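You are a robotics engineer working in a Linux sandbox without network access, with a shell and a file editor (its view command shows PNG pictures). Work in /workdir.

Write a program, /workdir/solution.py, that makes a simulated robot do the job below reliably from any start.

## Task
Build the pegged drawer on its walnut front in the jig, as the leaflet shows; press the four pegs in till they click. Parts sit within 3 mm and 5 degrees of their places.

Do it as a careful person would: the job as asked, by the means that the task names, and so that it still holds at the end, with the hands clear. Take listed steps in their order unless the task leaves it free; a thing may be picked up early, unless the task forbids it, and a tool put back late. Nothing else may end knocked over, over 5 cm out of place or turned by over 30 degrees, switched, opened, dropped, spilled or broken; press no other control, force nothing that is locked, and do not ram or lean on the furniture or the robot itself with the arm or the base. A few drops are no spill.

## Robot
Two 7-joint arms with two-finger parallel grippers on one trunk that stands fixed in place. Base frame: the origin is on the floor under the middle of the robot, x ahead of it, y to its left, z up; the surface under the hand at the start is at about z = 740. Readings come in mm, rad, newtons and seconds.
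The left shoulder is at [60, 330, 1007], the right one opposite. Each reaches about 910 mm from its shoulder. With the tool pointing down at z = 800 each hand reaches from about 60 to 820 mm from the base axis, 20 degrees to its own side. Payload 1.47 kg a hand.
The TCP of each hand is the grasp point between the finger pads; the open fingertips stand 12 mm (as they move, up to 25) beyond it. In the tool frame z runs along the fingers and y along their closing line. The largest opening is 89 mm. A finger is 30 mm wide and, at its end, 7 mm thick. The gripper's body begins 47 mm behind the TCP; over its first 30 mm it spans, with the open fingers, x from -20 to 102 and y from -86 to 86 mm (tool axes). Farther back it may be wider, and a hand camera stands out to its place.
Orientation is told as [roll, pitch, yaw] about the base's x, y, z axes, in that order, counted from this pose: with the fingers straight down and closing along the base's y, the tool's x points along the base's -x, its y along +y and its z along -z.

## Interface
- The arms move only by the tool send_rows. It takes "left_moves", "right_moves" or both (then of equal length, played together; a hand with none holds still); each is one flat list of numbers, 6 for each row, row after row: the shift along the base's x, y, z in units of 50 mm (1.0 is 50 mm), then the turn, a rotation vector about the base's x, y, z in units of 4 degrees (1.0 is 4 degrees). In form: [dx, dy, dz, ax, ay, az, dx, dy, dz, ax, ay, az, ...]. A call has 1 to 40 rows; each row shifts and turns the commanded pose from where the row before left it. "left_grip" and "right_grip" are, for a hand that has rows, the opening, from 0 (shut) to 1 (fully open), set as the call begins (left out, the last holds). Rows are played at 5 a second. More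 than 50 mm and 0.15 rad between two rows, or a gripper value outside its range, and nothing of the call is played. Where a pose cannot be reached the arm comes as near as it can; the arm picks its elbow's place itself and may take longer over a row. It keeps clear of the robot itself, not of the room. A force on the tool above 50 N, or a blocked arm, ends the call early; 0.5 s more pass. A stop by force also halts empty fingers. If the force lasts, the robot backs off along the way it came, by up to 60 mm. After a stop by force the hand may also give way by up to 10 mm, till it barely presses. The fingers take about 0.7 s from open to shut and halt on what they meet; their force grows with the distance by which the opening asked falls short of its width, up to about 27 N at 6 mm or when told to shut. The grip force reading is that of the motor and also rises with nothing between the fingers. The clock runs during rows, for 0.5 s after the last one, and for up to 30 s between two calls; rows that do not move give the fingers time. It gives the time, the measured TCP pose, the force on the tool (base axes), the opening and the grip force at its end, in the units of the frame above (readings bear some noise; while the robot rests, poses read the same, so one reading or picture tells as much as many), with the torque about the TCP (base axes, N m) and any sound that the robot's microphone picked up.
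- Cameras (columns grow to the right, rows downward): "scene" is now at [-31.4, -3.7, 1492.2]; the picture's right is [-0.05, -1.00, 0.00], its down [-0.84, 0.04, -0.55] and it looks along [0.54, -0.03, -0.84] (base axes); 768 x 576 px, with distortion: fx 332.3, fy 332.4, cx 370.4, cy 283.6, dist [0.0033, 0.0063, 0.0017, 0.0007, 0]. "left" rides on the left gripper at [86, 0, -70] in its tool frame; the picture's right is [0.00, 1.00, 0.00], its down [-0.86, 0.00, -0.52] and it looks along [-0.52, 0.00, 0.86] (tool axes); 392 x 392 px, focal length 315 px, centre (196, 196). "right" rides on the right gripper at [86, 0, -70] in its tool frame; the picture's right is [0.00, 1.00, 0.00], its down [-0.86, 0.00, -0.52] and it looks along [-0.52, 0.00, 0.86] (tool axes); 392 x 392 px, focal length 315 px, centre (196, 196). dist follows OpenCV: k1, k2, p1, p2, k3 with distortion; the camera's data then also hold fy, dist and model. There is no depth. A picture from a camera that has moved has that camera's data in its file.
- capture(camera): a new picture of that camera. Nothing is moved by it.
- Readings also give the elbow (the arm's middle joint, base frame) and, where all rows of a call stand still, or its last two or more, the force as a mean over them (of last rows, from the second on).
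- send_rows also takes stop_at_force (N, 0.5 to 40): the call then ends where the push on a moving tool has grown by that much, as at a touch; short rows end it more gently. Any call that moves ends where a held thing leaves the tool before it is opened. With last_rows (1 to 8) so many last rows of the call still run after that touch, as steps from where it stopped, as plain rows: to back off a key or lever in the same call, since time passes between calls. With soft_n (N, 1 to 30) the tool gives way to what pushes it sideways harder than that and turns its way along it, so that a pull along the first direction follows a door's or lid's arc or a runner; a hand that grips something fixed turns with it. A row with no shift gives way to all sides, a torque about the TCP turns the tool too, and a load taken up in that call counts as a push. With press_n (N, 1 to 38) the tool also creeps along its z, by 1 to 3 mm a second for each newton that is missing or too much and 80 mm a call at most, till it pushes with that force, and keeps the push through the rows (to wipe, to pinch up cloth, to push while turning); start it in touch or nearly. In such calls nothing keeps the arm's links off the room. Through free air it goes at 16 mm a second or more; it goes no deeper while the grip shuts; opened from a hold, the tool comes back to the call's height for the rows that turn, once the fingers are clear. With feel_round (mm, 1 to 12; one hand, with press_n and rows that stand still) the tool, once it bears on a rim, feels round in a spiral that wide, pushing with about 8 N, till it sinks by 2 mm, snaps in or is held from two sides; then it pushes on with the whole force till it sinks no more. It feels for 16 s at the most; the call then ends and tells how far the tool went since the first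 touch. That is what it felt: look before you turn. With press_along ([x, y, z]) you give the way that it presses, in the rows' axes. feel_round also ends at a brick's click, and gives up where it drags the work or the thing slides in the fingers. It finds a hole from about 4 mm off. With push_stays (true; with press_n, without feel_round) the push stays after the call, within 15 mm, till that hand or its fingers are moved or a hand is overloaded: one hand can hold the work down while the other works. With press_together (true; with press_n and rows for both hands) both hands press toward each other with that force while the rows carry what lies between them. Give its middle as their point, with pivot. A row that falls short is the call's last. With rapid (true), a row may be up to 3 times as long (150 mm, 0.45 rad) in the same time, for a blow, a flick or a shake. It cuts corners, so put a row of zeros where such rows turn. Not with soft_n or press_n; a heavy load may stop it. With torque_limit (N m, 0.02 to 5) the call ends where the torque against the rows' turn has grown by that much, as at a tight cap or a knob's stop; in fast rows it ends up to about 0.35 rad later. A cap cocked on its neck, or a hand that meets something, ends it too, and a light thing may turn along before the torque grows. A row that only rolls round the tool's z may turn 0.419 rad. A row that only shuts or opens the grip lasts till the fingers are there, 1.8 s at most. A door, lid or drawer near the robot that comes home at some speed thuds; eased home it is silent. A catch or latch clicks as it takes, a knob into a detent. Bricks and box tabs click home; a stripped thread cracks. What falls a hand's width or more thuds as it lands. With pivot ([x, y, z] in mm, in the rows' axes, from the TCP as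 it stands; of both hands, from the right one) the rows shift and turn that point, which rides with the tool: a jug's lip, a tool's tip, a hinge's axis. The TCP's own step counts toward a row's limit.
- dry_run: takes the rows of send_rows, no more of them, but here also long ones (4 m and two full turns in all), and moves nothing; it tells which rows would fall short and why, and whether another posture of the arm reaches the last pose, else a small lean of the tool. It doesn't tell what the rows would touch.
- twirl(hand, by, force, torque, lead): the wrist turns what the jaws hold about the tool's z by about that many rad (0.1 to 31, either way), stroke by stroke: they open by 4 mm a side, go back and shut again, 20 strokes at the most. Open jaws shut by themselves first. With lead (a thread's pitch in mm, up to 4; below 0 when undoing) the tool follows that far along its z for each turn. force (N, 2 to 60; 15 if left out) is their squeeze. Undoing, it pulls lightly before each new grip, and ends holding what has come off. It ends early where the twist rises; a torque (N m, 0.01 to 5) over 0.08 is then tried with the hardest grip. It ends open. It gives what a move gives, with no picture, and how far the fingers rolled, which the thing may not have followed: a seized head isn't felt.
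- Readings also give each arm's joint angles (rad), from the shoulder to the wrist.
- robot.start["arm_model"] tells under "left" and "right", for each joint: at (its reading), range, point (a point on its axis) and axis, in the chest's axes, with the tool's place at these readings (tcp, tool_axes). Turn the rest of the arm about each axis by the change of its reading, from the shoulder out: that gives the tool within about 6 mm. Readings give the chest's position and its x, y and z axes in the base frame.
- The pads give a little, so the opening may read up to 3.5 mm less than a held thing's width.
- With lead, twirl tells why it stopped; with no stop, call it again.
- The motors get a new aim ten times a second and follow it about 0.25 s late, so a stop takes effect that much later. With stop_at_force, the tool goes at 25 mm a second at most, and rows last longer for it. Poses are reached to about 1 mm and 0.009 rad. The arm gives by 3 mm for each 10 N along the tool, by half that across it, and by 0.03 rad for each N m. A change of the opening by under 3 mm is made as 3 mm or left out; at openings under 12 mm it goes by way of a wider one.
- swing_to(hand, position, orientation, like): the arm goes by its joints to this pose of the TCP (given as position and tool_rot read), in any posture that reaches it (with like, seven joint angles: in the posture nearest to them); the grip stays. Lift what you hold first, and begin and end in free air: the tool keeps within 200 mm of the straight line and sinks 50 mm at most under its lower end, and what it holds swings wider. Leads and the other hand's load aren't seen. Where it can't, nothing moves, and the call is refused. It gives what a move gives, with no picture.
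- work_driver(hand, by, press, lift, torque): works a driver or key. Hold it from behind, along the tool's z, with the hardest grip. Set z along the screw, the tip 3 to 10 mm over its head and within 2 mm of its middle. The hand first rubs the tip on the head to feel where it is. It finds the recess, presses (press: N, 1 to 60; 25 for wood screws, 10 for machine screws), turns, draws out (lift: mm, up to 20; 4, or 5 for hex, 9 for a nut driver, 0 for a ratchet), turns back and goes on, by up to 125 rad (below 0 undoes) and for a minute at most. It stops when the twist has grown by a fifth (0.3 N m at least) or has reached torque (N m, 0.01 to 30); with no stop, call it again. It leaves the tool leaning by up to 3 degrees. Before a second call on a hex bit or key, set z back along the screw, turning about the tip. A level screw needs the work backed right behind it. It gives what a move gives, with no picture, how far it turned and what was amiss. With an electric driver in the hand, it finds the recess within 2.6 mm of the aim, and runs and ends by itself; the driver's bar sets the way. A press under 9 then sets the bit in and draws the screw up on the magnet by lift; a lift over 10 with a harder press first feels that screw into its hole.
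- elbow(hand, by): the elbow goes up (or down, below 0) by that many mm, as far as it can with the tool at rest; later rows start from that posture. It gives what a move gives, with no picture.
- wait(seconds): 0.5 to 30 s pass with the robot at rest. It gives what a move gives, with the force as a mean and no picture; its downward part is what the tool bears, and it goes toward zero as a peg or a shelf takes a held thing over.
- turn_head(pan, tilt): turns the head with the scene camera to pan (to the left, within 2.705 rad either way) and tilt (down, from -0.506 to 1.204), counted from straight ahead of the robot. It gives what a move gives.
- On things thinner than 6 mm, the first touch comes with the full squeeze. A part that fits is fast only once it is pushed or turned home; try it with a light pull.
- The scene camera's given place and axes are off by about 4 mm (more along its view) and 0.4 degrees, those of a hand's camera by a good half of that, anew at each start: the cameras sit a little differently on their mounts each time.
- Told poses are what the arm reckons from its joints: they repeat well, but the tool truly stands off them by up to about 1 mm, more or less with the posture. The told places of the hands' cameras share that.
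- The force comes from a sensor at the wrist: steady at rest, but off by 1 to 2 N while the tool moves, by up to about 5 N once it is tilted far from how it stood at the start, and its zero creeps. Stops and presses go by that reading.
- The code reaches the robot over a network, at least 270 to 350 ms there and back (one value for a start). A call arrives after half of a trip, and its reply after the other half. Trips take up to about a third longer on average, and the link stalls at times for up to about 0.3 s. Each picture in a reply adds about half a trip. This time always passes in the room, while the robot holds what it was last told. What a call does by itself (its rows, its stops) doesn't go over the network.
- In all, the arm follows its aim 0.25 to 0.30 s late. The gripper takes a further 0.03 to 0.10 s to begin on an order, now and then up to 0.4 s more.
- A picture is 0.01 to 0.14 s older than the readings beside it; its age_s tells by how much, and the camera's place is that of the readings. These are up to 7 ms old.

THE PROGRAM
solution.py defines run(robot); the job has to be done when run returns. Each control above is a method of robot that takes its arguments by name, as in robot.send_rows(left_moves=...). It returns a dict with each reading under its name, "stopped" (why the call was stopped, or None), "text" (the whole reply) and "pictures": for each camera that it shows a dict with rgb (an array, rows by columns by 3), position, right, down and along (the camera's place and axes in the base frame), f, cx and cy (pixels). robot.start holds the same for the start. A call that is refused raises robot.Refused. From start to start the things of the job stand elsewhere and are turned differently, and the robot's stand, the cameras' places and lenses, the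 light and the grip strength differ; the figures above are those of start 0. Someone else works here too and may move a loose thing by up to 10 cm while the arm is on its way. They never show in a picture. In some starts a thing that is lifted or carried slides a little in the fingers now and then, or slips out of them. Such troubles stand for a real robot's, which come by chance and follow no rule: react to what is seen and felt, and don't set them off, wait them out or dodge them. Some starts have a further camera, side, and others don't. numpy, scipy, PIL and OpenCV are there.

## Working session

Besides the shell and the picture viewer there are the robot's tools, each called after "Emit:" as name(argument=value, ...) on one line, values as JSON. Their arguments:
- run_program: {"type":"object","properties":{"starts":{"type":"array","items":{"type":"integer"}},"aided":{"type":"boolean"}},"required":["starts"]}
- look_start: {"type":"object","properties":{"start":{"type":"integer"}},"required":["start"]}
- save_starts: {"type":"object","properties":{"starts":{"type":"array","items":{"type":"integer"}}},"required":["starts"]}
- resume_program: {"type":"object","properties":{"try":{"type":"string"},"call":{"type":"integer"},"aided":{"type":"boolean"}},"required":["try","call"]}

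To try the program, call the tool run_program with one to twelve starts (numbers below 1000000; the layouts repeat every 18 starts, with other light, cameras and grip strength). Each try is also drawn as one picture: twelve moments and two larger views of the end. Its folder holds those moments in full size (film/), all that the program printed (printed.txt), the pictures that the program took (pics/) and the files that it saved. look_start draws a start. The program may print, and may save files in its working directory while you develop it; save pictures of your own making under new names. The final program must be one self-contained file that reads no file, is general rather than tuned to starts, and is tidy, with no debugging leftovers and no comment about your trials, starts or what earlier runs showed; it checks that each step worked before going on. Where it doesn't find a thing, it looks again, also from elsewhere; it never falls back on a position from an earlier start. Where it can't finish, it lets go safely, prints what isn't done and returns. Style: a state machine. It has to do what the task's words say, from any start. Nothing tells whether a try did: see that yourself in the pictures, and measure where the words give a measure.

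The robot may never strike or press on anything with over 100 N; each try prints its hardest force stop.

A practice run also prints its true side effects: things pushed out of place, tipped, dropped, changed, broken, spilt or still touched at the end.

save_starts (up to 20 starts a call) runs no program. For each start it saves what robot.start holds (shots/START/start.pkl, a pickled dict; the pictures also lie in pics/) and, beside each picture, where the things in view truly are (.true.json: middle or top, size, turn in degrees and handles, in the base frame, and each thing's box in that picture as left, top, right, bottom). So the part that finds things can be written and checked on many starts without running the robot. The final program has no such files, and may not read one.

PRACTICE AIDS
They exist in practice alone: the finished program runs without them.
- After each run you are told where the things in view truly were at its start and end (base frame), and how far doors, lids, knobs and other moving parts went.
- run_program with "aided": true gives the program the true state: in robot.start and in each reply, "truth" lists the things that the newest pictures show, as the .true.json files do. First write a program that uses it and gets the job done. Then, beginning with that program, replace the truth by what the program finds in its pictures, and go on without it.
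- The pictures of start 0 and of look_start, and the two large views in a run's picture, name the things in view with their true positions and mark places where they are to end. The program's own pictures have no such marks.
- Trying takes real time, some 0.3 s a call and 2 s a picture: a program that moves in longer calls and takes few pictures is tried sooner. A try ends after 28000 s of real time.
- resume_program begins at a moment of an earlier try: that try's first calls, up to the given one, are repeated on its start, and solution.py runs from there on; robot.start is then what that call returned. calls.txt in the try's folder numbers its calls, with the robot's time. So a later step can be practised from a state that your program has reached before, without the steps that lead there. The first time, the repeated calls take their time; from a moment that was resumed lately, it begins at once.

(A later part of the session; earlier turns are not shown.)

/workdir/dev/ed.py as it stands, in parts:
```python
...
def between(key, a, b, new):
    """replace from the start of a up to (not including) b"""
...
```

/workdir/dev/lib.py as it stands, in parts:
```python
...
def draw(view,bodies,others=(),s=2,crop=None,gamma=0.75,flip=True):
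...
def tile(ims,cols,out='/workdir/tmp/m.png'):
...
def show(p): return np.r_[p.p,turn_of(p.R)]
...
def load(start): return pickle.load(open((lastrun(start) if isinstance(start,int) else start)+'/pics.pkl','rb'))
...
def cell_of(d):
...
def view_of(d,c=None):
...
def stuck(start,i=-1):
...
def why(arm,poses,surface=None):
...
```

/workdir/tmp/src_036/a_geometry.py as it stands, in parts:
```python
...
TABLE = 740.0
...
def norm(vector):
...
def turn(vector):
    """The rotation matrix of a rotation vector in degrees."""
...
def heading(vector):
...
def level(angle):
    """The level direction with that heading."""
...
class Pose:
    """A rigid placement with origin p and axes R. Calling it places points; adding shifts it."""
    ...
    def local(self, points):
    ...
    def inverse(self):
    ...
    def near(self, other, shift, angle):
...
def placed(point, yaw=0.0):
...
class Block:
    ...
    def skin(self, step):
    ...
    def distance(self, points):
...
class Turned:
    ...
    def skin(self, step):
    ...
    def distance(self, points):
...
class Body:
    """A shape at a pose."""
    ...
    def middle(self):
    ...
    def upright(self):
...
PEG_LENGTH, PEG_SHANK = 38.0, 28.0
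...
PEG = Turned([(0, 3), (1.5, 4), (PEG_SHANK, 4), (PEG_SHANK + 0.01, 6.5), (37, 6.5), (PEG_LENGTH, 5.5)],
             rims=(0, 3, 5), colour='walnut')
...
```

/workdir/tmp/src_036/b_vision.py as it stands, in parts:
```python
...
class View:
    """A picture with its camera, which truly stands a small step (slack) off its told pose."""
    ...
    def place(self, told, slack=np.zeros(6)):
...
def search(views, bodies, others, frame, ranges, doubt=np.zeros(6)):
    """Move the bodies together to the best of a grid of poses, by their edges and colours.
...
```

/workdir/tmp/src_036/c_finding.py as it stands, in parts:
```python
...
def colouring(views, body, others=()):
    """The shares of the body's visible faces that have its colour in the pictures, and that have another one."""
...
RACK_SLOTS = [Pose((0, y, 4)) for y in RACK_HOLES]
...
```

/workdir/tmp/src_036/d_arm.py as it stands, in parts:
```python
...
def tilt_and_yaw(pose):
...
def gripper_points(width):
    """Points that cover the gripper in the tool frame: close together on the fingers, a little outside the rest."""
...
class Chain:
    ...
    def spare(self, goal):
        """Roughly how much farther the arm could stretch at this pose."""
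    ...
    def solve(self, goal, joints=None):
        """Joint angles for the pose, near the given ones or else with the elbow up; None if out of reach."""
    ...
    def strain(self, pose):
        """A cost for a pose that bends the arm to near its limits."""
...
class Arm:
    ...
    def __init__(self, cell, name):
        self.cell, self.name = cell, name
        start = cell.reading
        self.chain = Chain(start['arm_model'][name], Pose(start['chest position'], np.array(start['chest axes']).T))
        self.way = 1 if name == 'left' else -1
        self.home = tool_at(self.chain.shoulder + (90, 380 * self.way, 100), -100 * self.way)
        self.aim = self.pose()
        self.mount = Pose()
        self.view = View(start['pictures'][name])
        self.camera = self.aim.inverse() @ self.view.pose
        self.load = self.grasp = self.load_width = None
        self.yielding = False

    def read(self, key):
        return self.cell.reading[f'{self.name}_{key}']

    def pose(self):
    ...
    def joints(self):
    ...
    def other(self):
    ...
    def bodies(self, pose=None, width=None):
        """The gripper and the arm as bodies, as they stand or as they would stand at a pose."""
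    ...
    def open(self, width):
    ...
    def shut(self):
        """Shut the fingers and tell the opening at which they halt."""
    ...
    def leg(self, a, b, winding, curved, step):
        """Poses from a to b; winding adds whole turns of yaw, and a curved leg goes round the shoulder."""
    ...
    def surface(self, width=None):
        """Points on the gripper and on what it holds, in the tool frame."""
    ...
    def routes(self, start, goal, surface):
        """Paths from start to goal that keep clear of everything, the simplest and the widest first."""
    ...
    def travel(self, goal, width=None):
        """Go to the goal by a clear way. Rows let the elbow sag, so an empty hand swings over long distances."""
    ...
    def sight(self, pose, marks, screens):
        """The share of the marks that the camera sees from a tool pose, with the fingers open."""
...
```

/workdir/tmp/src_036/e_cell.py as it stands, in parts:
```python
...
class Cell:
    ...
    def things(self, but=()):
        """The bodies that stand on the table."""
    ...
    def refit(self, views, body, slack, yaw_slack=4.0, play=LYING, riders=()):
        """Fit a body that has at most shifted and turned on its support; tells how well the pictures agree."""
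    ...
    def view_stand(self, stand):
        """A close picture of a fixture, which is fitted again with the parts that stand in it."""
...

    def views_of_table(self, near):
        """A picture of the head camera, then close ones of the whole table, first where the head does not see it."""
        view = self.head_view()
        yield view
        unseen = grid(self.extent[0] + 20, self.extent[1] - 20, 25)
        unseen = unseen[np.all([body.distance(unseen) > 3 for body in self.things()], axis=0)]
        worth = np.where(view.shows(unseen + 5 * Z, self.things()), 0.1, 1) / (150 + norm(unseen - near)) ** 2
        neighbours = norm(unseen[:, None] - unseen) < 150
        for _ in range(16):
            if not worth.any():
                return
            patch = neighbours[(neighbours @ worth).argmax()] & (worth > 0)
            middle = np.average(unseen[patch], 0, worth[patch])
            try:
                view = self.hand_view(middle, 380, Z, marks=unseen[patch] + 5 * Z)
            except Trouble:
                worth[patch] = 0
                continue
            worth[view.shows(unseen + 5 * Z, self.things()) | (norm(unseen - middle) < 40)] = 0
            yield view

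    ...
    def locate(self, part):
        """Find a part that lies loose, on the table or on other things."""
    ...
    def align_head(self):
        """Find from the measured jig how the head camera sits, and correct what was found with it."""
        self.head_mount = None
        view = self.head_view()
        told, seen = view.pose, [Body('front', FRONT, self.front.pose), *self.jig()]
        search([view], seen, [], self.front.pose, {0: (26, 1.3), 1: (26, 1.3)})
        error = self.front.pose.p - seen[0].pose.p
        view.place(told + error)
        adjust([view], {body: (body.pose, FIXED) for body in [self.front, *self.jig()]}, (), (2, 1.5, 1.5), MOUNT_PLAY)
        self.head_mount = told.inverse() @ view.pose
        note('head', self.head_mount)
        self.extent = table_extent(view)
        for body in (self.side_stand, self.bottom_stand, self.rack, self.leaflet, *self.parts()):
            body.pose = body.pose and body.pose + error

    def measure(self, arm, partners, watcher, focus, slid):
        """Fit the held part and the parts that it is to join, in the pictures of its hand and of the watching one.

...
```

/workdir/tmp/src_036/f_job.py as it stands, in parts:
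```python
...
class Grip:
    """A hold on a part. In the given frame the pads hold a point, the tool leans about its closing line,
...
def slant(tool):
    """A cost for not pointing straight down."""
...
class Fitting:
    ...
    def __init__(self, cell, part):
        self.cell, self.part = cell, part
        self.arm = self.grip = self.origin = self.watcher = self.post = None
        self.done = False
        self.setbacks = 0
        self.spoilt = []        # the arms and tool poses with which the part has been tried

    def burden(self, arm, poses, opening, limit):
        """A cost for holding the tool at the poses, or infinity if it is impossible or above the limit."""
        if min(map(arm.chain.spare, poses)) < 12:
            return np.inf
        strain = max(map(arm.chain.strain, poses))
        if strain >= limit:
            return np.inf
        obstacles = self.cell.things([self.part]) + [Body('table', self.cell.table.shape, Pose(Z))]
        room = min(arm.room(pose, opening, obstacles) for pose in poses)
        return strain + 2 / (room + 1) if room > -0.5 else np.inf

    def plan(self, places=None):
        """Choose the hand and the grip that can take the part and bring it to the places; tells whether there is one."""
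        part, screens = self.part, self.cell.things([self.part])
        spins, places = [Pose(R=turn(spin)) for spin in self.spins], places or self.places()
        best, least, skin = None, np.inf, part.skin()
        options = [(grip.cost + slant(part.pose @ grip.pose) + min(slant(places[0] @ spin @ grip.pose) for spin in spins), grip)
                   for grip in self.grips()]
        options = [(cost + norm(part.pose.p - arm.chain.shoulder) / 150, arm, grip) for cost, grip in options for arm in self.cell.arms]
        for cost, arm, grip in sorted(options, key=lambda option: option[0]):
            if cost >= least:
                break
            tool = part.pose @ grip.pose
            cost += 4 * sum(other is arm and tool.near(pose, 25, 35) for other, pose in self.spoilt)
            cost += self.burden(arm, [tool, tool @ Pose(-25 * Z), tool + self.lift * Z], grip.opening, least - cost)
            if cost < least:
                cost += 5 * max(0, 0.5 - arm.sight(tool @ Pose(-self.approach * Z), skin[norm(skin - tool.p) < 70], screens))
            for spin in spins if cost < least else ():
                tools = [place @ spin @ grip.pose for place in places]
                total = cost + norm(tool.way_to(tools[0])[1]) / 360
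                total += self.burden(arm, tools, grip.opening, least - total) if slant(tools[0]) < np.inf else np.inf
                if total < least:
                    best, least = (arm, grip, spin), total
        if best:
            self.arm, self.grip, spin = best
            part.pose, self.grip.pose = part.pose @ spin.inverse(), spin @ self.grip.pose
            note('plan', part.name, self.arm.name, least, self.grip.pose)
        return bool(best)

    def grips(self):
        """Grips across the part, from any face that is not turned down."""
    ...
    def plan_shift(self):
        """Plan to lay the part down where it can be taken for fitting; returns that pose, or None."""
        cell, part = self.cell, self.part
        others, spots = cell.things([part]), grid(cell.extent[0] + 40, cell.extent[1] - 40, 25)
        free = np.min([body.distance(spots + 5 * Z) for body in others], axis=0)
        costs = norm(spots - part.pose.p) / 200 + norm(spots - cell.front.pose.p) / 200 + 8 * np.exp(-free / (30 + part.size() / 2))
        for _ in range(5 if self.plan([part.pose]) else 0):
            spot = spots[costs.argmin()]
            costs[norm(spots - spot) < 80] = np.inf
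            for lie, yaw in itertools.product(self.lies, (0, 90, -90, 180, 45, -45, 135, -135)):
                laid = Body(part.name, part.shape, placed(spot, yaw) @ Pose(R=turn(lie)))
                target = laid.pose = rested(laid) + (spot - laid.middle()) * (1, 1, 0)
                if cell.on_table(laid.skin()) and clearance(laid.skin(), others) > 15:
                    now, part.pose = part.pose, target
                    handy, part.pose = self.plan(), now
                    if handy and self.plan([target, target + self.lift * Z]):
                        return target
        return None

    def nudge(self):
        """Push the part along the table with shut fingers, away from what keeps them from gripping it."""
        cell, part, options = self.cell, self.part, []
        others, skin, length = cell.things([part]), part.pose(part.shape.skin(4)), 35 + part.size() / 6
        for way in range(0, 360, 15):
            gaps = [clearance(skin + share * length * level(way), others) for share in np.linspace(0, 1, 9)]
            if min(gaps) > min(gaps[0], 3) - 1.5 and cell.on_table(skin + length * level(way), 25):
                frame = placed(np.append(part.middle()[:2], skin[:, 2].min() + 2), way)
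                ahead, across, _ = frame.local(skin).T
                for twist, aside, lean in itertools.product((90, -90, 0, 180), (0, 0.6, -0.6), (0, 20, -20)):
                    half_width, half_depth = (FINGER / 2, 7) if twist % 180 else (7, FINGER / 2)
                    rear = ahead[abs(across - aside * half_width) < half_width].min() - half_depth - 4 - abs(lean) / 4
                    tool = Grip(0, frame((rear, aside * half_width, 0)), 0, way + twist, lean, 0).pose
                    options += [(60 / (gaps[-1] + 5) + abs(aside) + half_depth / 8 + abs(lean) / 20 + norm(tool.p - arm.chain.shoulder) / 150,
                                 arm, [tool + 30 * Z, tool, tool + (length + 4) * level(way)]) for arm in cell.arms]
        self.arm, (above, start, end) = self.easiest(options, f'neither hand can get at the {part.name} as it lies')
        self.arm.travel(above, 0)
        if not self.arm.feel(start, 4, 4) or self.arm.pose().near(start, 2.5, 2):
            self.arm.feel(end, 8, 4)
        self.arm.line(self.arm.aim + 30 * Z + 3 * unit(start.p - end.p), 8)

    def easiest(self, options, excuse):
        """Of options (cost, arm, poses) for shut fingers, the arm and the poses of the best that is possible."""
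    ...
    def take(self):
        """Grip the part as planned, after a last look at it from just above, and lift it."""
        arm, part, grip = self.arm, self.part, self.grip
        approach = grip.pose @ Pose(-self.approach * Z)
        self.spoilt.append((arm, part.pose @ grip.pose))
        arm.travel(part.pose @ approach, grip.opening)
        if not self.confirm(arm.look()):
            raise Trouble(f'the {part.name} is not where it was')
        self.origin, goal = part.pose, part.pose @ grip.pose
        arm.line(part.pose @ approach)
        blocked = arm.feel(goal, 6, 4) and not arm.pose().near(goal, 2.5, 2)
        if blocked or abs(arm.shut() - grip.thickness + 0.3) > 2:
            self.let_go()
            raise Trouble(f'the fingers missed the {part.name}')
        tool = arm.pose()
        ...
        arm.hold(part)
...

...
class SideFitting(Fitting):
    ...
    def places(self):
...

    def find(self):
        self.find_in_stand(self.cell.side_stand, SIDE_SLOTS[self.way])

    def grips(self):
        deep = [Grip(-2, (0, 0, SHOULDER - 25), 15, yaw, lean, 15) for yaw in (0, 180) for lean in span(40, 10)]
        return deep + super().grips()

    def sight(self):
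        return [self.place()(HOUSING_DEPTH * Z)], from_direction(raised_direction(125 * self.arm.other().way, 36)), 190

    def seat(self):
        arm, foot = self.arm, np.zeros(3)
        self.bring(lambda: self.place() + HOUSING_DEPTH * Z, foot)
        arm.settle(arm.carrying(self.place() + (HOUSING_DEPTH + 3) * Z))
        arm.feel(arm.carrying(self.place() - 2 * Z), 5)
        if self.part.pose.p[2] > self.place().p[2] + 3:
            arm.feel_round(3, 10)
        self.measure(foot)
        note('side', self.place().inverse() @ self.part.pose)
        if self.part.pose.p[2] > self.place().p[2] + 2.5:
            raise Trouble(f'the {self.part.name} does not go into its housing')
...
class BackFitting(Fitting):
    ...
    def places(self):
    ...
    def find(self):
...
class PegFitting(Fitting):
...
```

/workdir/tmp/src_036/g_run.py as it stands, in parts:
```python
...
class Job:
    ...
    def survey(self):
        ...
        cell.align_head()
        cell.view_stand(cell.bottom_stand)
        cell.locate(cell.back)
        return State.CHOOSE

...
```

View /workdir/tmp/m.png

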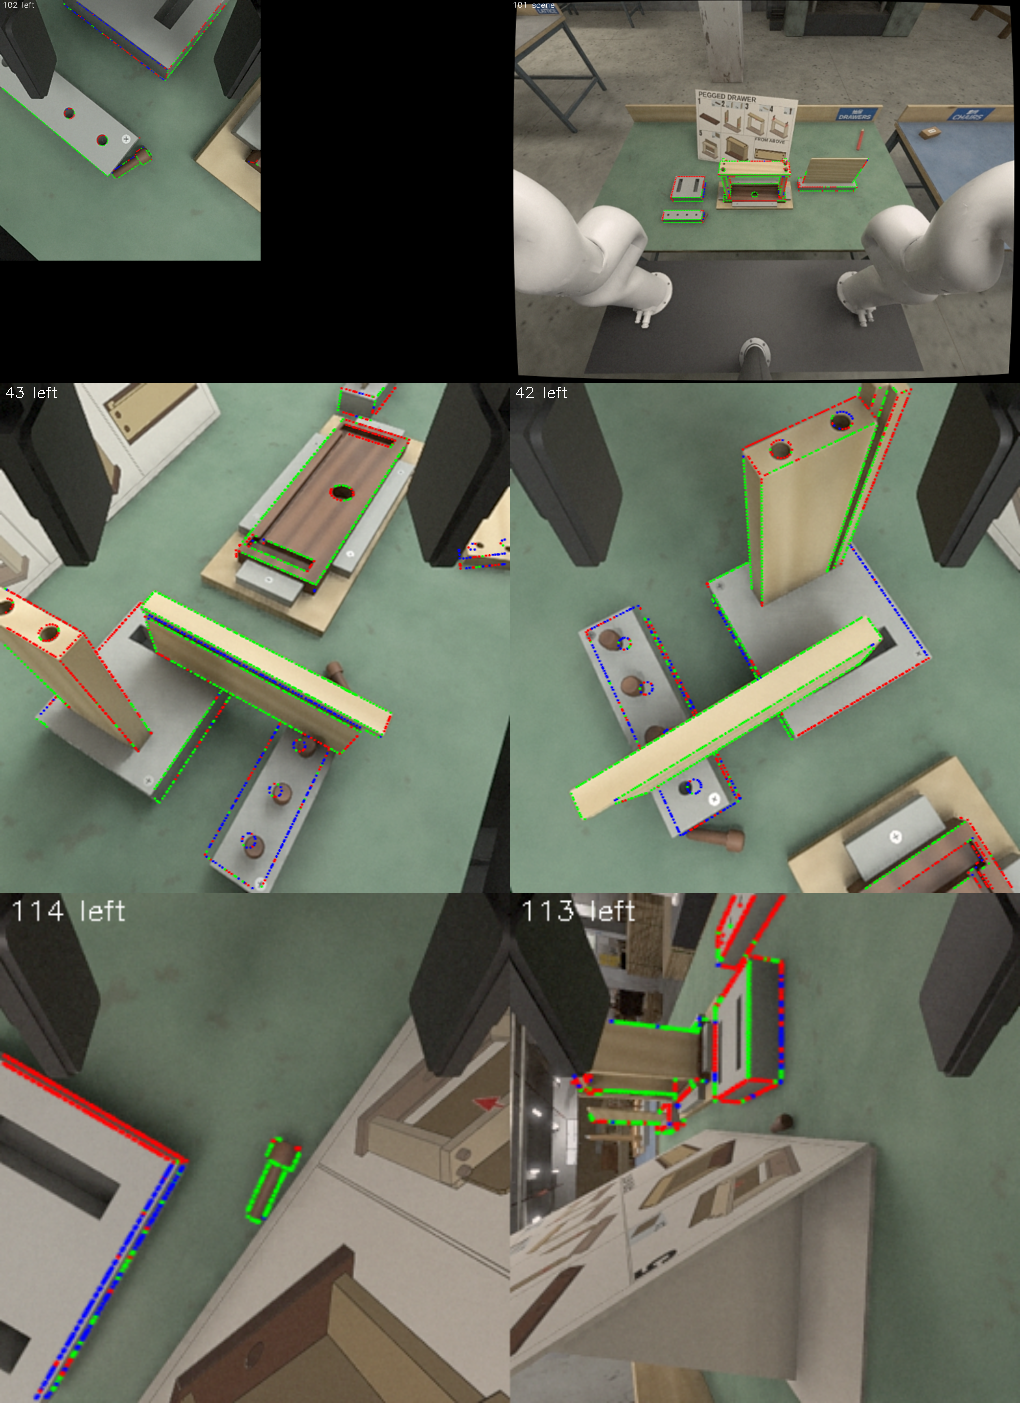

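```bash
cd /workdir && cat > tmp/t_a.py <<'EOF'
exec(open('/workdir/dev/lib.py').read())
import time
P=load(110); c=cell_of(P[-1]); 
peg=[p for p in c.pegs if p.pose and p.pose.p[2]<760][0]; print(show(peg.pose), peg.pose.R[:,2], 'leaflet',show(c.leaflet.pose),'stand',show(c.side_stand.pose))
f=PegFitting(c,peg,1,13.5)
print('dist',[(b.name,round(b.distance(peg.skin()).min(),1)) for b in c.things([peg]) if b.distance(peg.skin()).min()<100])
for g in f.grips():
    tool=peg.pose@g.pose
    for arm in c.arms[:1]:
        obs=c.things([peg]); q=arm.chain.solve(tool)
        print(np.round(tilt_and_yaw(tool)[0]),round(tilt_and_yaw(tool)[1]),'spare %.0f'%arm.chain.spare(tool),'strain %.1f'%arm.chain.strain(tool),min((round(b.distance(tool(gripper_points(g.opening))).min(),1),b.name) for b in obs))
c,arm,goal=stuck(103,0); print(show(arm.pose()),arm.joints(),show(goal),arm.chain.solve(goal),arm.chain.spare(goal))
part=c.sides[-1]; f=SideFitting(c,-1)
print('leaflet',show(c.leaflet.pose))
for g in sorted(f.grips(),key=lambda g:g.cost+slant(part.pose@g.pose)):
    tool=part.pose@g.pose; pl=f.place()@g.pose
    if slant(pl)==np.inf: continue
    print('%.1f'%g.cost,tool.p,np.round(tilt_and_yaw(tool)[0]),round(tilt_and_yaw(tool)[1]),np.round(tilt_and_yaw(pl)[0]),[('%.1f'%f.burden(a,[tool, tool @ Pose(-25 * Z), tool + 55 * Z],g.opening,99),'%.1f'%f.burden(a,[p@g.pose for p in f.places()],g.opening,99)) for a in c.arms])
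EOF
OMP_NUM_THREADS=1 timeout 300 python3 tmp/t_a.py | cut -c1-150 | head -70
```

```text
[703.1  283.22 743.46 -60.62  75.56  90.42] [-0.1   0.99  0.1 ] leaflet [699.66 219.91 739.96   1.34  29.97  -4.59] stand [615.23 228.64 740.02   0.  
dist [('side stand', np.float64(36.2)), ('leaflet', np.float64(0.0))]
[60.  6. -0.] 96 spare 7 strain inf (np.float64(-9.9), 'side stand')
[50.  5. -0.] 96 spare 25 strain 1.0 (np.float64(-2.0), 'leaflet')
[40.  4. -0.] 96 spare 42 strain 0.6 (np.float64(-2.2), 'side stand')
[30.  3. -0.] 96 spare 56 strain 0.4 (np.float64(-2.3), 'side stand')
[20.  2. -0.] 96 spare 68 strain 0.4 (np.float64(-2.0), 'leaflet')
[10.  1. -0.] 96 spare 77 strain 0.3 (np.float64(-2.0), 'leaflet')
[-0.  0.  0.] 96 spare 85 strain 0.3 (np.float64(-1.9), 'leaflet')
[-10.  -1.   0.] 96 spare 89 strain 0.3 (np.float64(-2.0), 'leaflet')
[-20.  -2.   0.] 96 spare 90 strain 0.3 (np.float64(-2.0), 'leaflet')
[-30.  -3.   0.] 96 spare 88 strain 0.3 (np.float64(-2.0), 'leaflet')
[-40.  -4.   0.] 96 spare 83 strain 0.3 (np.float64(-1.9), 'leaflet')
[-50.  -5.   0.] 96 spare 74 strain 0.3 (np.float64(-1.9), 'leaflet')
[-60.  -6.   0.] 96 spare 63 strain 0.4 (np.float64(-2.0), 'leaflet')
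[-60.  -6.   0.] -84 spare 63 strain 0.4 (np.float64(-2.0), 'leaflet')
[-50.  -5.   0.] -84 spare 74 strain 0.3 (np.float64(-1.9), 'leaflet')
[-40.  -4.   0.] -84 spare 83 strain 0.3 (np.float64(-1.9), 'leaflet')
[-30.  -3.   0.] -84 spare 88 strain 0.3 (np.float64(-2.0), 'leaflet')
[-20.  -2.   0.] -84 spare 90 strain 0.3 (np.float64(-2.0), 'leaflet')
[-10.  -1.   0.] -84 spare 89 strain 0.3 (np.float64(-2.0), 'leaflet')
[-0.  0.  0.] -84 spare 85 strain 0.3 (np.float64(-1.9), 'leaflet')
[10.  1. -0.] -84 spare 77 strain 0.3 (np.float64(-2.0), 'leaflet')
[20.  2. -0.] -84 spare 68 strain 0.4 (np.float64(-1.9), 'leaflet')
[30.  3. -0.] -84 spare 56 strain 0.4 (np.float64(-2.3), 'side stand')
[40.  4. -0.] -84 spare 42 strain 0.6 (np.float64(-2.2), 'side stand')
[50.  5. -0.] -84 spare 25 strain 1.0 (np.float64(-2.0), 'leaflet')
[60.  6. -0.] -84 spare 7 strain inf (np.float64(-9.9), 'side stand')
[ 319.8   294.   1070.3  -173.81   -1.85  -46.52] [ 1.35  0.64 -0.01  0.96 -0.51  1.42  1.37] [ 320.46  293.81  873.23 -168.14   -1.64  -63.34] [ 1.39
leaflet [630.3  168.63 739.66  -0.19  29.97   0.61]
-2.0 [316.33 293.65 803.29] [  1. -54.   0.] 1 [ 0. 40. -0.] [('inf', '1.0'), ('inf', '1.0')]
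-2.0 [316.33 293.65 803.29] [  1. -54.   0.] -179 [ 0. 40. -0.] [('inf', '1.0'), ('inf', '0.4')]
0.0 [326.81 293.88 829.92] [  1. -41.   0.] -179 [ 0. 52. -0.] [('inf', 'inf'), ('inf', '1.1')]
0.0 [326.81 293.88 829.92] [  1. -41.   0.] 1 [ 0. 52. -0.] [('inf', 'inf'), ('inf', '1.6')]
0.0 [326.84 293.88 829.27] [  1. -49.   0.] -179 [ 0. 45. -0.] [('inf', 'inf'), ('inf', '0.6')]
0.0 [326.84 293.88 829.27] [  1. -49.   0.] 1 [ 0. 45. -0.] [('inf', 'inf'), ('inf', '1.2')]
1.0 [311.85 293.59 828.93] [  1. -41.   0.] -179 [ 0. 52. -0.] [('inf', 'inf'), ('inf', '1.2')]
1.0 [311.85 293.59 828.93] [  1. -41.   0.] 1 [ 0. 52. -0.] [('inf', 'inf'), ('inf', '1.7')]
1.0 [341.78 294.17 830.91] [  1. -41.   0.] -179 [ 0. 52. -0.] [('inf', 'inf'), ('inf', '1.0')]
1.0 [341.78 294.17 830.91] [  1. -41.   0.] 1 [ 0. 52. -0.] [('inf', 'inf'), ('inf', '1.5')]
0.0 [327.01 293.88 828.16] [  1. -56.   0.] -179 [ 0. 37. -0.] [('inf', '1.7'), ('inf', '0.4')]
0.0 [327.01 293.88 828.16] [  1. -56.   0.] 1 [ 0. 37. -0.] [('inf', '1.7'), ('inf', '1.1')]
1.1 [296.81 293.28 801.72] [  1. -41.   0.] 1 [ 0. 52. -0.] [('inf', 'inf'), ('inf', '1.2')]
1.1 [296.81 293.28 801.72] [  1. -41.   0.] -179 [ 0. 52. -0.] [('inf', 'inf'), ('inf', '0.7')]
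1.0 [311.87 293.59 828.28] [  1. -49.   0.] -179 [ 0. 45. -0.] [('inf', 'inf'), ('inf', '0.7')]
1.0 [311.87 293.59 828.28] [  1. -49.   0.] 1 [ 0. 45. -0.] [('inf', 'inf'), ('inf', '1.2')]
1.0 [341.8  294.17 830.26] [  1. -49.   0.] -179 [ 0. 45. -0.] [('inf', 'inf'), ('inf', '0.6')]
1.0 [341.8  294.17 830.26] [  1. -49.   0.] 1 [ 0. 45. -0.] [('inf', 'inf'), ('inf', '1.2')]
1.1 [295.68 293.25 801.74] [  1. -49.   0.] 1 [ 0. 45. -0.] [('inf', 'inf'), ('inf', '1.0')]
1.1 [295.68 293.25 801.74] [  1. -49.   0.] -179 [ 0. 45. -0.] [('inf', 'inf'), ('inf', '0.5')]
2.0 [356.74 294.45 831.9 ] [  1. -41.   0.] -179 [ 0. 52. -0.] [('inf', 'inf'), ('0.6', '0.9')]
2.0 [356.74 294.45 831.9 ] [  1. -41.   0.] 1 [ 0. 52. -0.] [('inf', 'inf'), ('0.6', '1.5')]
1.0 [312.05 293.6  827.17] [  1. -56.   0.] -179 [ 0. 37. -0.] [('inf', 'inf'), ('inf', '0.4')]
1.0 [312.05 293.6  827.17] [  1. -56.   0.] 1 [ 0. 37. -0.] [('inf', 'inf'), ('inf', '1.1')]
1.1 [295.03 293.24 801.69] [  1. -56.   0.] 1 [ 0. 37. -0.] [('inf', '1.0'), ('inf', '1.0')]
1.1 [295.03 293.24 801.69] [  1. -56.   0.] -179 [ 0. 37. -0.] [('inf', '1.0'), ('inf', '0.4')]
2.0 [356.77 294.45 831.25] [  1. -49.   0.] -179 [ 0. 45. -0.] [('inf', 'inf'), ('inf', '0.5')]
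3.0 [371.7  294.74 832.89] [  1. -41.   0.] -179 [ 0. 52. -0.] [('inf', 'inf'), ('0.4', '0.8')]
3.0 [371.73 294.74 832.24] [  1. -49.   0.] -179 [ 0. 45. -0.] [('inf', 'inf'), ('inf', '0.5')]
-2.0 [317.25 293.65 789.37] [   3. -134.    0.] 1 [ -0. -40.   0.] [('inf', '0.1'), ('inf', '0.3')]
-2.0 [317.   293.64 788.35] [   2. -124.    0.] 1 [ -0. -30.   0.] [('inf', '0.1'), ('inf', '0.2')]
-2.0 [317.35 293.66 791.53] [   2. -114.    0.] 1 [ -0. -20.   0.] [('inf', '0.2'), ('inf', '0.1')]
-2.0 [318.58 293.68 794.35] [   2. -104.    0.] 1 [ -0. -10.   0.] [('inf', '0.2'), ('inf', '0.1')]
-2.0 [320.67 293.72 796.59] [  2. -94.   0.] 1 [-0. -0.  0.] [('inf', '0.2'), ('inf', '0.2')]
-2.0 [318.3  293.68 798.52] [  2. -84.   0.] 1 [ 0. 10. -0.] [('inf', '0.3'), ('inf', '0.5')]
-2.0 [316.71 293.65 801.16] [  1. -74.   0.] 1 [ 0. 20. -0.] [('inf', '0.4'), ('inf', '0.7')]
-2.0 [315.95 293.64 804.27] [  1. -64.   0.] 1 [ 0. 30. -0.] [('inf', '0.6'), ('inf', '0.9')]
-2.0 [315.95 293.64 804.27] [  1. -64.   0.] -179 [ 0. 30. -0.] [('inf', '0.5'), ('inf', '0.3')]
-2.0 [316.71 293.65 801.16] [  1. -74.   0.] -179 [ 0. 20. -0.] [('inf', '0.4'), ('inf', '0.2')]
-2.0 [318.3  293.68 798.52] [  2. -84.   0.] -179 [ 0. 10. -0.] [('inf', '0.3'), ('inf', '0.2')]
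```

```bash
cd /workdir && cat > tmp/t_a.py <<'EOF'
exec(open('/workdir/dev/lib.py').read())
c,arm,goal=stuck(103,0); print(show(arm.pose()),arm.joints(),'\n',show(goal),arm.chain.solve(goal),arm.chain.spare(goal))
why(arm,arm.leg(arm.pose(),goal,0,False,40),arm.surface(33))
print(len(list(itertools.islice(arm.routes(arm.pose(),goal,arm.surface(33)),4))))
import re
for run in sorted(glob.glob('runs/03[56]_*')):
    P=load('/workdir/'+run); c=cell_of(P[-1]); t=open(run+'/log.txt').read()
    m=re.search(r'refit leaflet .*',t)
    print(run, c.leaflet.pose and (c.leaflet.middle(), round(heading(c.leaflet.pose.R[:,1])-180,1)), m and m.group(0)[-9:])
EOF
OMP_NUM_THREADS=1 timeout 300 python3 tmp/t_a.py | cut -c1-170; grep -B3 -m1 -A1 "^stuck" runs/036_start103/log.txt | cut -c1-170; grep -c "dry run" runs/036_*/log.txt
```

```text
[ 319.8   294.   1070.3  -173.81   -1.85  -46.52] [ 1.35  0.64 -0.01  0.96 -0.51  1.42  1.37] 
 [ 320.46  293.81  873.23 -168.14   -1.64  -63.34] [ 1.39  0.71 -0.03  1.44 -0.85  1.    1.83] 94.07237750526565
[ 319.83  293.99 1062.8 ] [ 1.35  0.63 -0.01  1.01 -0.52  1.4   1.39] (np.float64(78.7), 'left') (np.float64(12.5), 'left')
[ 319.9   293.97 1041.44] [ 1.36  0.61 -0.01  1.1  -0.55  1.33  1.43] (np.float64(74.9), 'left') (np.float64(11.4), 'left')
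[ 320.    293.94 1009.47] [ 1.36  0.6  -0.01  1.22 -0.59  1.24  1.5 ] (np.float64(70.3), 'left') (np.float64(6.5), 'left')
[320.13 293.9  971.77] [ 1.37  0.61 -0.02  1.31 -0.66  1.15  1.59] (np.float64(59.3), 'arm base') (np.float64(-4.1), 'left')
[320.26 293.87 934.06] [ 1.38  0.63 -0.02  1.38 -0.73  1.08  1.68] (np.float64(46.7), 'arm base') (np.float64(-14.5), 'left')
[320.36 293.84 902.09] [ 1.38  0.67 -0.03  1.42 -0.79  1.03  1.75] (np.float64(35.6), 'arm base') (np.float64(-21.2), 'left')
[320.43 293.82 880.73] [ 1.39  0.7  -0.03  1.44 -0.83  1.    1.81] (np.float64(24.6), 'right side') (np.float64(-25.6), 'left')
[320.46 293.81 873.23] [ 1.39  0.71 -0.04  1.44 -0.84  0.99  1.83] (np.float64(17.9), 'right side') (np.float64(-28.7), 'left')
0
runs/035_start12 (array([813.06,  27.29, 871.16]), np.float64(-89.4))  0.97 257
runs/035_start14 (array([857.93, -83.17, 870.95]), np.float64(-99.9))  0.95 241
runs/035_start15 (array([805.61, 241.3 , 871.47]), np.float64(-100.3))  0.76 226
runs/035_start18 (array([743.84,  97.02, 871.46]), np.float64(-75.7))  0.92 216
runs/035_start19 (array([781.69, 174.62, 871.34]), np.float64(-81.0))  0.79 206
runs/035_start20 (array([781.83, 216.83, 871.56]), np.float64(-93.6))  0.74 226
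runs/035_start22 (array([779.34, 291.64, 871.48]), np.float64(-70.9))  0.80 214
runs/035_start25 (array([690.63,  80.27, 871.54]), np.float64(-91.9))  0.80 210
runs/035_start26 (array([692.87,  76.84, 871.35]), np.float64(-105.8))  0.81 241
runs/035_start5 (array([787.98, -54.88, 871.54]), np.float64(-98.6))  0.85 190
runs/035_start6 (array([604.57, 153.71, 871.65]), np.float64(-88.2))  0.77 237
runs/035_start9 (array([667.6 , 118.91, 871.5 ]), np.float64(-89.6))  0.79 188
runs/036_start100 (array([673.17, 195.71, 871.67]), np.float64(-81.6))  0.79 249
runs/036_start101 (array([679.07,  47.59, 871.25]), np.float64(-100.0))  0.89 208
runs/036_start102 (array([824.22,  22.42, 871.53]), np.float64(-90.1))  0.87 185
runs/036_start103 (array([708.45, 169.55, 871.2 ]), np.float64(-89.4))  0.74 183
runs/036_start104 (array([863.34, -82.11, 871.4 ]), np.float64(-99.0))  0.77 230
runs/036_start105 (array([807.86, 240.45, 871.32]), np.float64(-101.2))  0.84 201
runs/036_start106 (array([793.62, 120.27, 871.27]), np.float64(-101.8))  0.75 232
runs/036_start107 (array([624.47, 259.54, 871.22]), np.float64(-85.2))  0.85 219
runs/036_start108 (array([736.6 ,  95.5 , 871.48]), np.float64(-76.6))  0.77 244
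runs/036_start109 (array([781.19, 177.02, 871.55]), np.float64(-80.3))  0.78 196
runs/036_start110 (array([777.58, 213.24, 871.48]), np.float64(-94.7))  0.75 204
runs/036_start111 (array([690.61, 189.01, 870.95]), np.float64(-87.6))  0.84 228
  send l t=237.0 p=[ 476.3   35.3 1070.2] tilt=[-26.1  14.9] yaw=-60.0 F=[0.0, 1.0, -0.5] w=88.8 q=[0.2 0.1 0.2 1.7 0.5 1.4 2.4]  
  swing l t=240.8 p=[ 150.   710.4 1106.8] tilt=[-0.1  0. ] yaw=-100.2 F=[0.4, 0.3, 0.0] w=88.8 q=[-1.3 -0.3 -0.   1.9 -0.   1.5  0.1]  
  swing r t=244.8 p=[ 319.8  294.  1070.3] tilt=[  0.4 -30. ] yaw=-178.8 F=[0.1, -0.3, 0.8] w=88.8 q=[ 1.4  0.6 -0.   1.  -0.5  1.4  1.4]  
stuck right [ 320.46  293.81  873.23 -168.14   -1.64  -63.34]
TROUBLE the right hand has no clear way
runs/036_start100/log.txt:0
runs/036_start101/log.txt:0
runs/036_start102/log.txt:0
runs/036_start103/log.txt:0
runs/036_start104/log.txt:0
runs/036_start105/log.txt:0
runs/036_start106/log.txt:0
runs/036_start107/log.txt:0
runs/036_start108/log.txt:0
runs/036_start109/log.txt:0
runs/036_start110/log.txt:0
runs/036_start111/log.txt:0
```

```bash
cd /workdir && cat > tmp/t_a.py <<'EOF'
exec(open('/workdir/dev/lib.py').read())
T={100:(694,199,-81),101:(690,44,-100),102:(832,28,-90),103:(725,169,-89),107:(646,262,-84),108:(756,98,-76),111:(712,189,-87),110:None}
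for s,t in T.items():
    P=load(s); k=[i for i,d in enumerate(P) if d['cam']=='scene' and i>5][0]
    c=cell_of(P[k+1]); c.reading=P[k]['read']; v=View(P[k]['pic'],c.head_mount,[b for a in c.arms for b in a.bodies()])
    a=c.leaflet.pose; sh=c.refit([v],c.leaflet,25,3); b=c.leaflet.pose
    f=lambda p:(placed(p.p,heading(p.R[:,1])-90).local((t[0],t[1],873)),heading(p.R[:,1])-180-t[2]) if t else (p.p,)
    print(s,k,*f(a),*f(b),'%.2f'%sh)
EOF
OMP_NUM_THREADS=1 timeout 300 python3 tmp/t_a.py | cut -c1-170
```

```text
100 9 [ 99.25   0.11 132.87] -0.6178120583861357 [ 97.93   0.6  132.79] -0.0672855548261424 0.80
101 9 [ 89.54  -1.76 133.3 ] 0.04764700416552614 [ 92.73  -0.88 133.4 ] 0.2580093800878842 0.80
102 9 [ 86.03   5.61 132.96] -0.0868756555965291 [ 89.53  -4.61 132.9 ] 0.2696097949554144 0.86
103 9 [ 94.7   -0.68 133.34] -0.36758889369733083 [ 94.76  -0.57 133.55] -0.4079150486318781 0.75
107 9 [ 99.92   0.98 133.26] -1.2462623813837723 [ 97.26   0.81 133.29] -0.7337846682262779 0.80
108 9 [ 97.53  -1.95 133.11] -0.5549830860614833 [ 95.54  -1.53 133.16] -0.7667679667142977 0.79
111 9 [ 99.66  -0.52 133.52] -0.5988975506678713 [ 97.93  -0.86 133.59] 0.08828988829436923 0.78
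110 9 [699.66 219.91 739.96] [703.22 219.37 739.87] 0.87
```

```bash
cd /workdir && cat > tmp/t_a.py <<'EOF'
exec(open('/workdir/dev/lib.py').read())
P=load(110); c=cell_of(P[-1]); ims=[]
k=[i for i,d in enumerate(P) if d['cam']=='scene'][-1]
vs=[view_of(P[i]) for i in (-1,-2)]; h=view_of(P[k])
prop=[b for b in c.bodies() if b.name=='prop']
for v in vs: ims.append(draw(v,[c.leaflet]+prop,c.things(),s=1.3))
ims.append(draw(h,[c.leaflet],c.things(),s=3,crop=(c.leaflet.middle(),255)))
print(c.refit(vs,c.leaflet,25,3),show(c.leaflet.pose))
prop=[b for b in c.bodies() if b.name=='prop']
for v in vs: ims.append(draw(v,[c.leaflet]+prop,c.things(),s=1.3))
ims.append(draw(h,[c.leaflet],c.things(),s=3,crop=(c.leaflet.middle(),255)))
tile(ims,3)
EOF
OMP_NUM_THREADS=1 timeout 300 python3 tmp/t_a.py | cut -c1-170
```

```text
0.9550359712230215 [700.8  199.82 740.16   1.31  29.95  -5.25]
```

View /workdir/tmp/m.png

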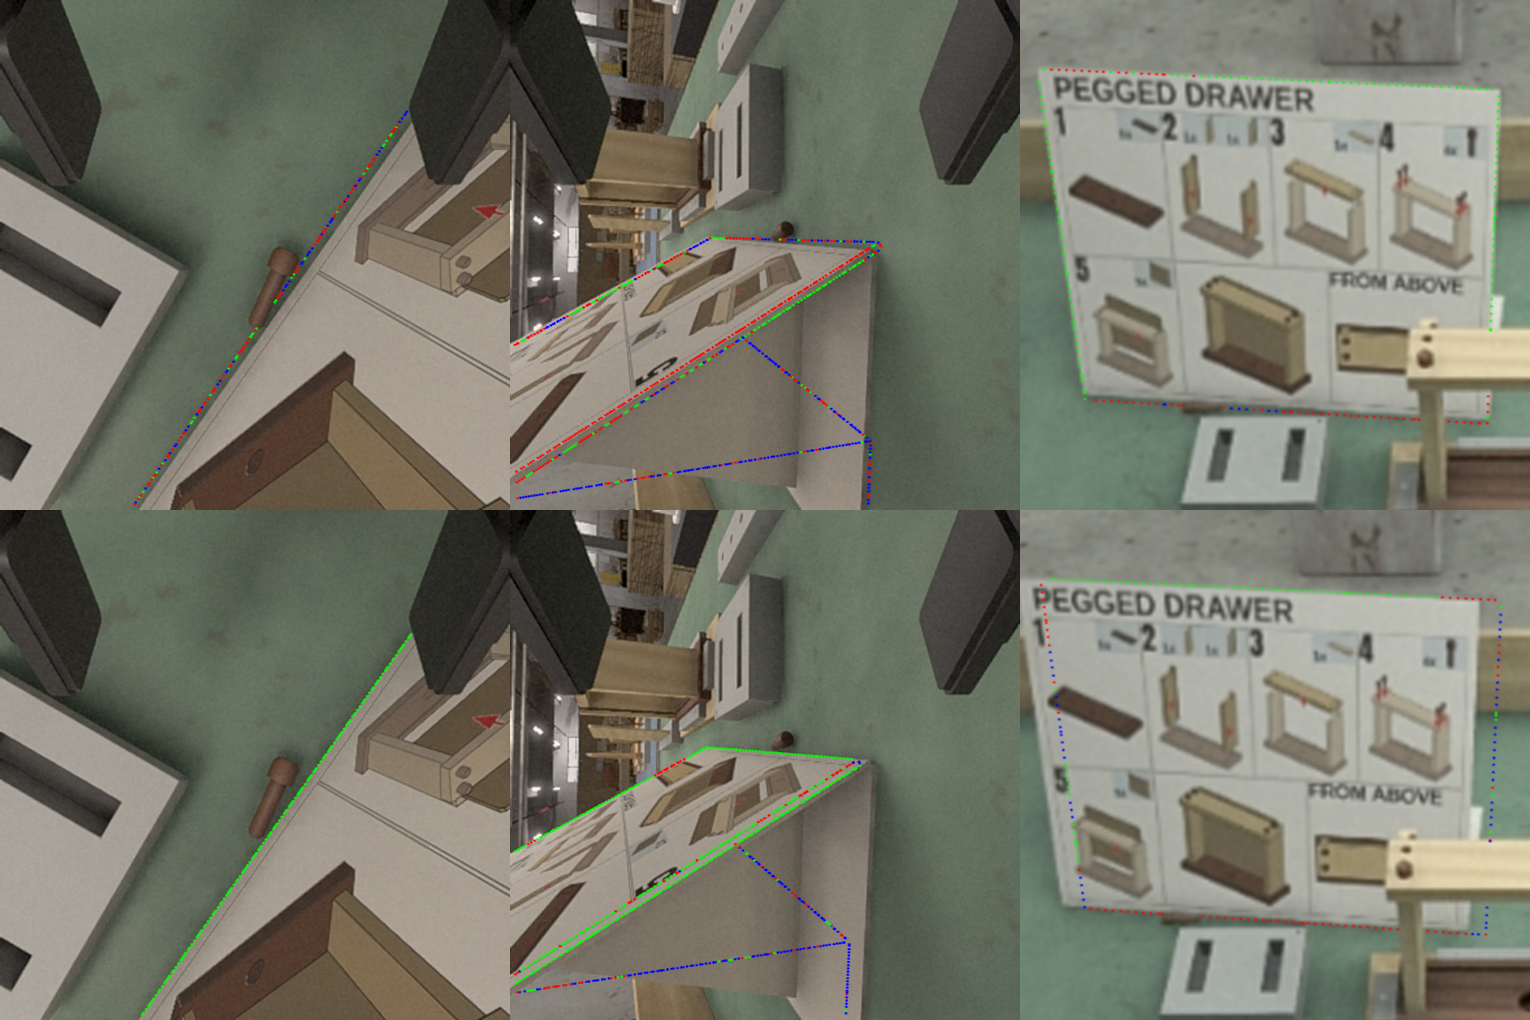

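```bash
cd /workdir && python3 - <<'EOF'
import sys; sys.path.insert(0,'/workdir/dev'); from ed import *
# parked upper arm
rep('d','''        self.yielding = False

    def read''','''        self.yielding = False
        self.parked = self.bodies(self.home)[-5:]   # the upper arm, which stays near the table

    def read''')
rep('f','''        obstacles = self.cell.things([self.part]) + [Body''','''        obstacles = self.cell.things([self.part]) + arm.other().parked + [Body''')
# memory of failures
rep('f','''        self.spoilt = []        # the arms and tool poses with which the part has been tried
''','''        self.tried = []         # an arm, a tool pose with which it has been at the part, and a cost for doing so again

    def reluctance(self, arm, tool):
        return sum(cost for other, pose, cost in self.tried if other is arm and tool.near(pose, 25, 35))

    def go_to(self, tool, approach, opening):
        """Bring the hand to the pose from which it approaches the part. If it cannot get there, that way is not tried again."""
        self.tried.append([self.arm, tool, np.inf])
        self.arm.travel(approach, opening)
        self.tried[-1][-1] = 4
''')
rep('f','''            cost += 4 * sum(other is arm and tool.near(pose, 25, 35) for other, pose in self.spoilt)
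''','''            cost += self.reluctance(arm, tool)
''')
rep('f','''        self.spoilt.append((arm, part.pose @ grip.pose))
        arm.travel(part.pose @ approach, grip.opening)
''','''        self.go_to(part.pose @ grip.pose, part.pose @ approach, grip.opening)
''')
rep('f','''        if min(map(arm.chain.spare, poses)) < 12:
            return np.inf
''','''        if not limit > 0 or min(map(arm.chain.spare, poses)) < 12:
            return np.inf
''')
rep('f','''        if blocked or abs(arm.shut() - grip.thickness + 0.3) > 2:''','''        if blocked or not -3.5 < arm.shut() - grip.thickness < 1.7:''')
# shifting keeps the lie if it can
rep('f','''            for lie, yaw in itertools.product(self.lies, (0, 90, -90, 180, 45, -45, 135, -135)):
                laid = Body(part.name, part.shape, placed(spot, yaw) @ Pose(R=turn(lie)))
''','''            for lie, yaw in itertools.product([part.pose.R, *map(turn, self.lies)], (0, 90, -90, 180, 45, -45, 135, -135)):
                laid = Body(part.name, part.shape, placed(spot, yaw) @ Pose(R=lie))
''')
rep('f','''                    options += [(60 / (gaps[-1] + 5) + abs(aside) + half_depth / 8 + abs(lean) / 20 + norm(tool.p - arm.chain.shoulder) / 150,
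                                 arm, [tool + 30 * Z, tool, tool + (length + 4) * level(way)]) for arm in cell.arms]
        self.arm, (above, start, end) = self.easiest(options, f'neither hand can get at the {part.name} as it lies')
        self.arm.travel(above, 0)
''','''                    cost = 60 / (gaps[-1] + 5) + abs(aside) + half_depth / 8 + abs(lean) / 20
                    poses = [tool + 30 * Z] + [tool + share * (length + 4) * level(way) for share in np.linspace(0, 1, 6)]
                    options += [(cost + norm(tool.p - arm.chain.shoulder) / 150 + self.reluctance(arm, tool), arm, poses) for arm in cell.arms]
        self.arm, (above, start, *_, end) = self.easiest(options, f'neither hand can get at the {part.name} as it lies')
        self.go_to(start, above, 0)
''')
between('f','''    def find(self):
        """Take the pegs of the rack first''','''    def sight(self):
        closing''','''    def find(self):
        """Take the pegs of the rack first; they are all alike."""
        cell, last = self.cell, self.part.pose
        cell.view_rack([self.part] + [peg for peg in cell.pegs if peg is not self.part and not peg.rest], RACK_SLOTS[::-self.way])
        if not self.part.pose:
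            self.part.pose = last
            cell.locate(self.part)

    def grips(self):
        """By the head. To shift a peg that lies against something, also nearer to its tip, or by its ends."""
        pose, head = self.part.pose, np.array([0, 0, 33])
        if self.part.upright():
            return [Grip(0, head, 6.7, yaw, lean, 13, self.gap) for yaw in range(0, 360, 30) for lean in span(30, 15)]
        frame, reach = pose.inverse() @ placed(pose(head), heading(pose.R[:, 2])), min(5.8, pose(head)[2] - TABLE - 1.3)
        grips = [Grip(0, 0 * X, reach, yaw, lean, 13, self.gap, frame) for yaw in (0, 180) for lean in span(60, 10)]
        grips += [Grip(2, -12 * X, reach, yaw, 0, 13, self.gap, frame) for yaw in (0, 180)]
        return grips + [Grip(2 + abs(aside) / 12, (-14, aside, 0), reach, yaw + twist, 0, PEG_LENGTH, self.gap, frame)
                        for aside in span(12, 4) for yaw in (90, -90) for twist in span(6, 6) if abs(pose.R[2, 2]) < 0.3]

''')
rep('e','''    def views_of_table(self, near):''','''    def view_rack(self, pegs, slots):
        """Put the pegs, as far as they go, in those of the rack's slots in which a peg is seen."""
        for peg in pegs:
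            peg.pose = None
        view = self.view_stand(self.rack)
        poses = [self.rack.pose @ slot for slot in slots]
        for peg, pose in zip(pegs, [pose for pose in poses if colouring([view], Body('peg', PEG, pose), self.things())[0] > 0.4]):
            peg.pose = pose

    def views_of_table(self, near):''')
rep('g','''        cell.view_stand(cell.bottom_stand)
''','''        cell.view_rack(cell.pegs, RACK_SLOTS)
        cell.view_stand(cell.bottom_stand)
''')
rep('e','''            body.pose = body.pose and body.pose + error
''','''            body.pose = body.pose and body.pose + error
        if self.leaflet.pose:
            self.refit([view], self.leaflet, 20, 3)
''')
EOF
cat tmp/t_plan.py
```

```text
exec(open('/workdir/dev/lib.py').read()); exec(open('/workdir/dev/layout.py').read())
import time
def desc(f,pl):
    t=f.part.pose@f.grip.pose; u=pl@f.grip.pose
    return '%s %.0f/%.0f'%(f.arm.name[0],angle_between(t.R[:,2],-Z),angle_between(u.R[:,2],-Z))
for s in map(int,sys.argv[1:]):
    t0=time.time()
    c,ly=true_cell(s); out=[]
    fs=[SideFitting(c,-1),SideFitting(c,1),BackFitting(c)]+[PegFitting(c,p,w,r) for p,(r,w) in zip(c.pegs,itertools.product(PEG_ROWS,(-1,1)))]+[BottomFitting(c)]
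    for a in c.arms: 
        q=a.chain.solve(a.home); 
    for k,f in enumerate(fs):
        if isinstance(f,PegFitting):
            f.part.pose=c.rack.pose@RACK_SLOTS[k-3]
            if k==6 and ly: 
                f.part.pose=placed([*ly[0]['centre'][:2],740],ly[0]['yaw']+90)@Pose((-19,0,3.8),turn(84*Y))
        if f.part.pose is None: out.append('?'); f.part.pose=f.place(); continue
        if f.plan(): out.append(desc(f,f.place()))
        else:
            tg=f.plan_shift()
            if tg: d=desc(f,tg); f.part.pose=tg; f.plan(); out.append('SHIFT(%s) %s'%(d,desc(f,f.place())))
            else: out.append('NUDGE')
        f.part.pose=f.place()
    print(s,' | '.join(out),'%.0fs'%(time.time()-t0),flush=True)
```

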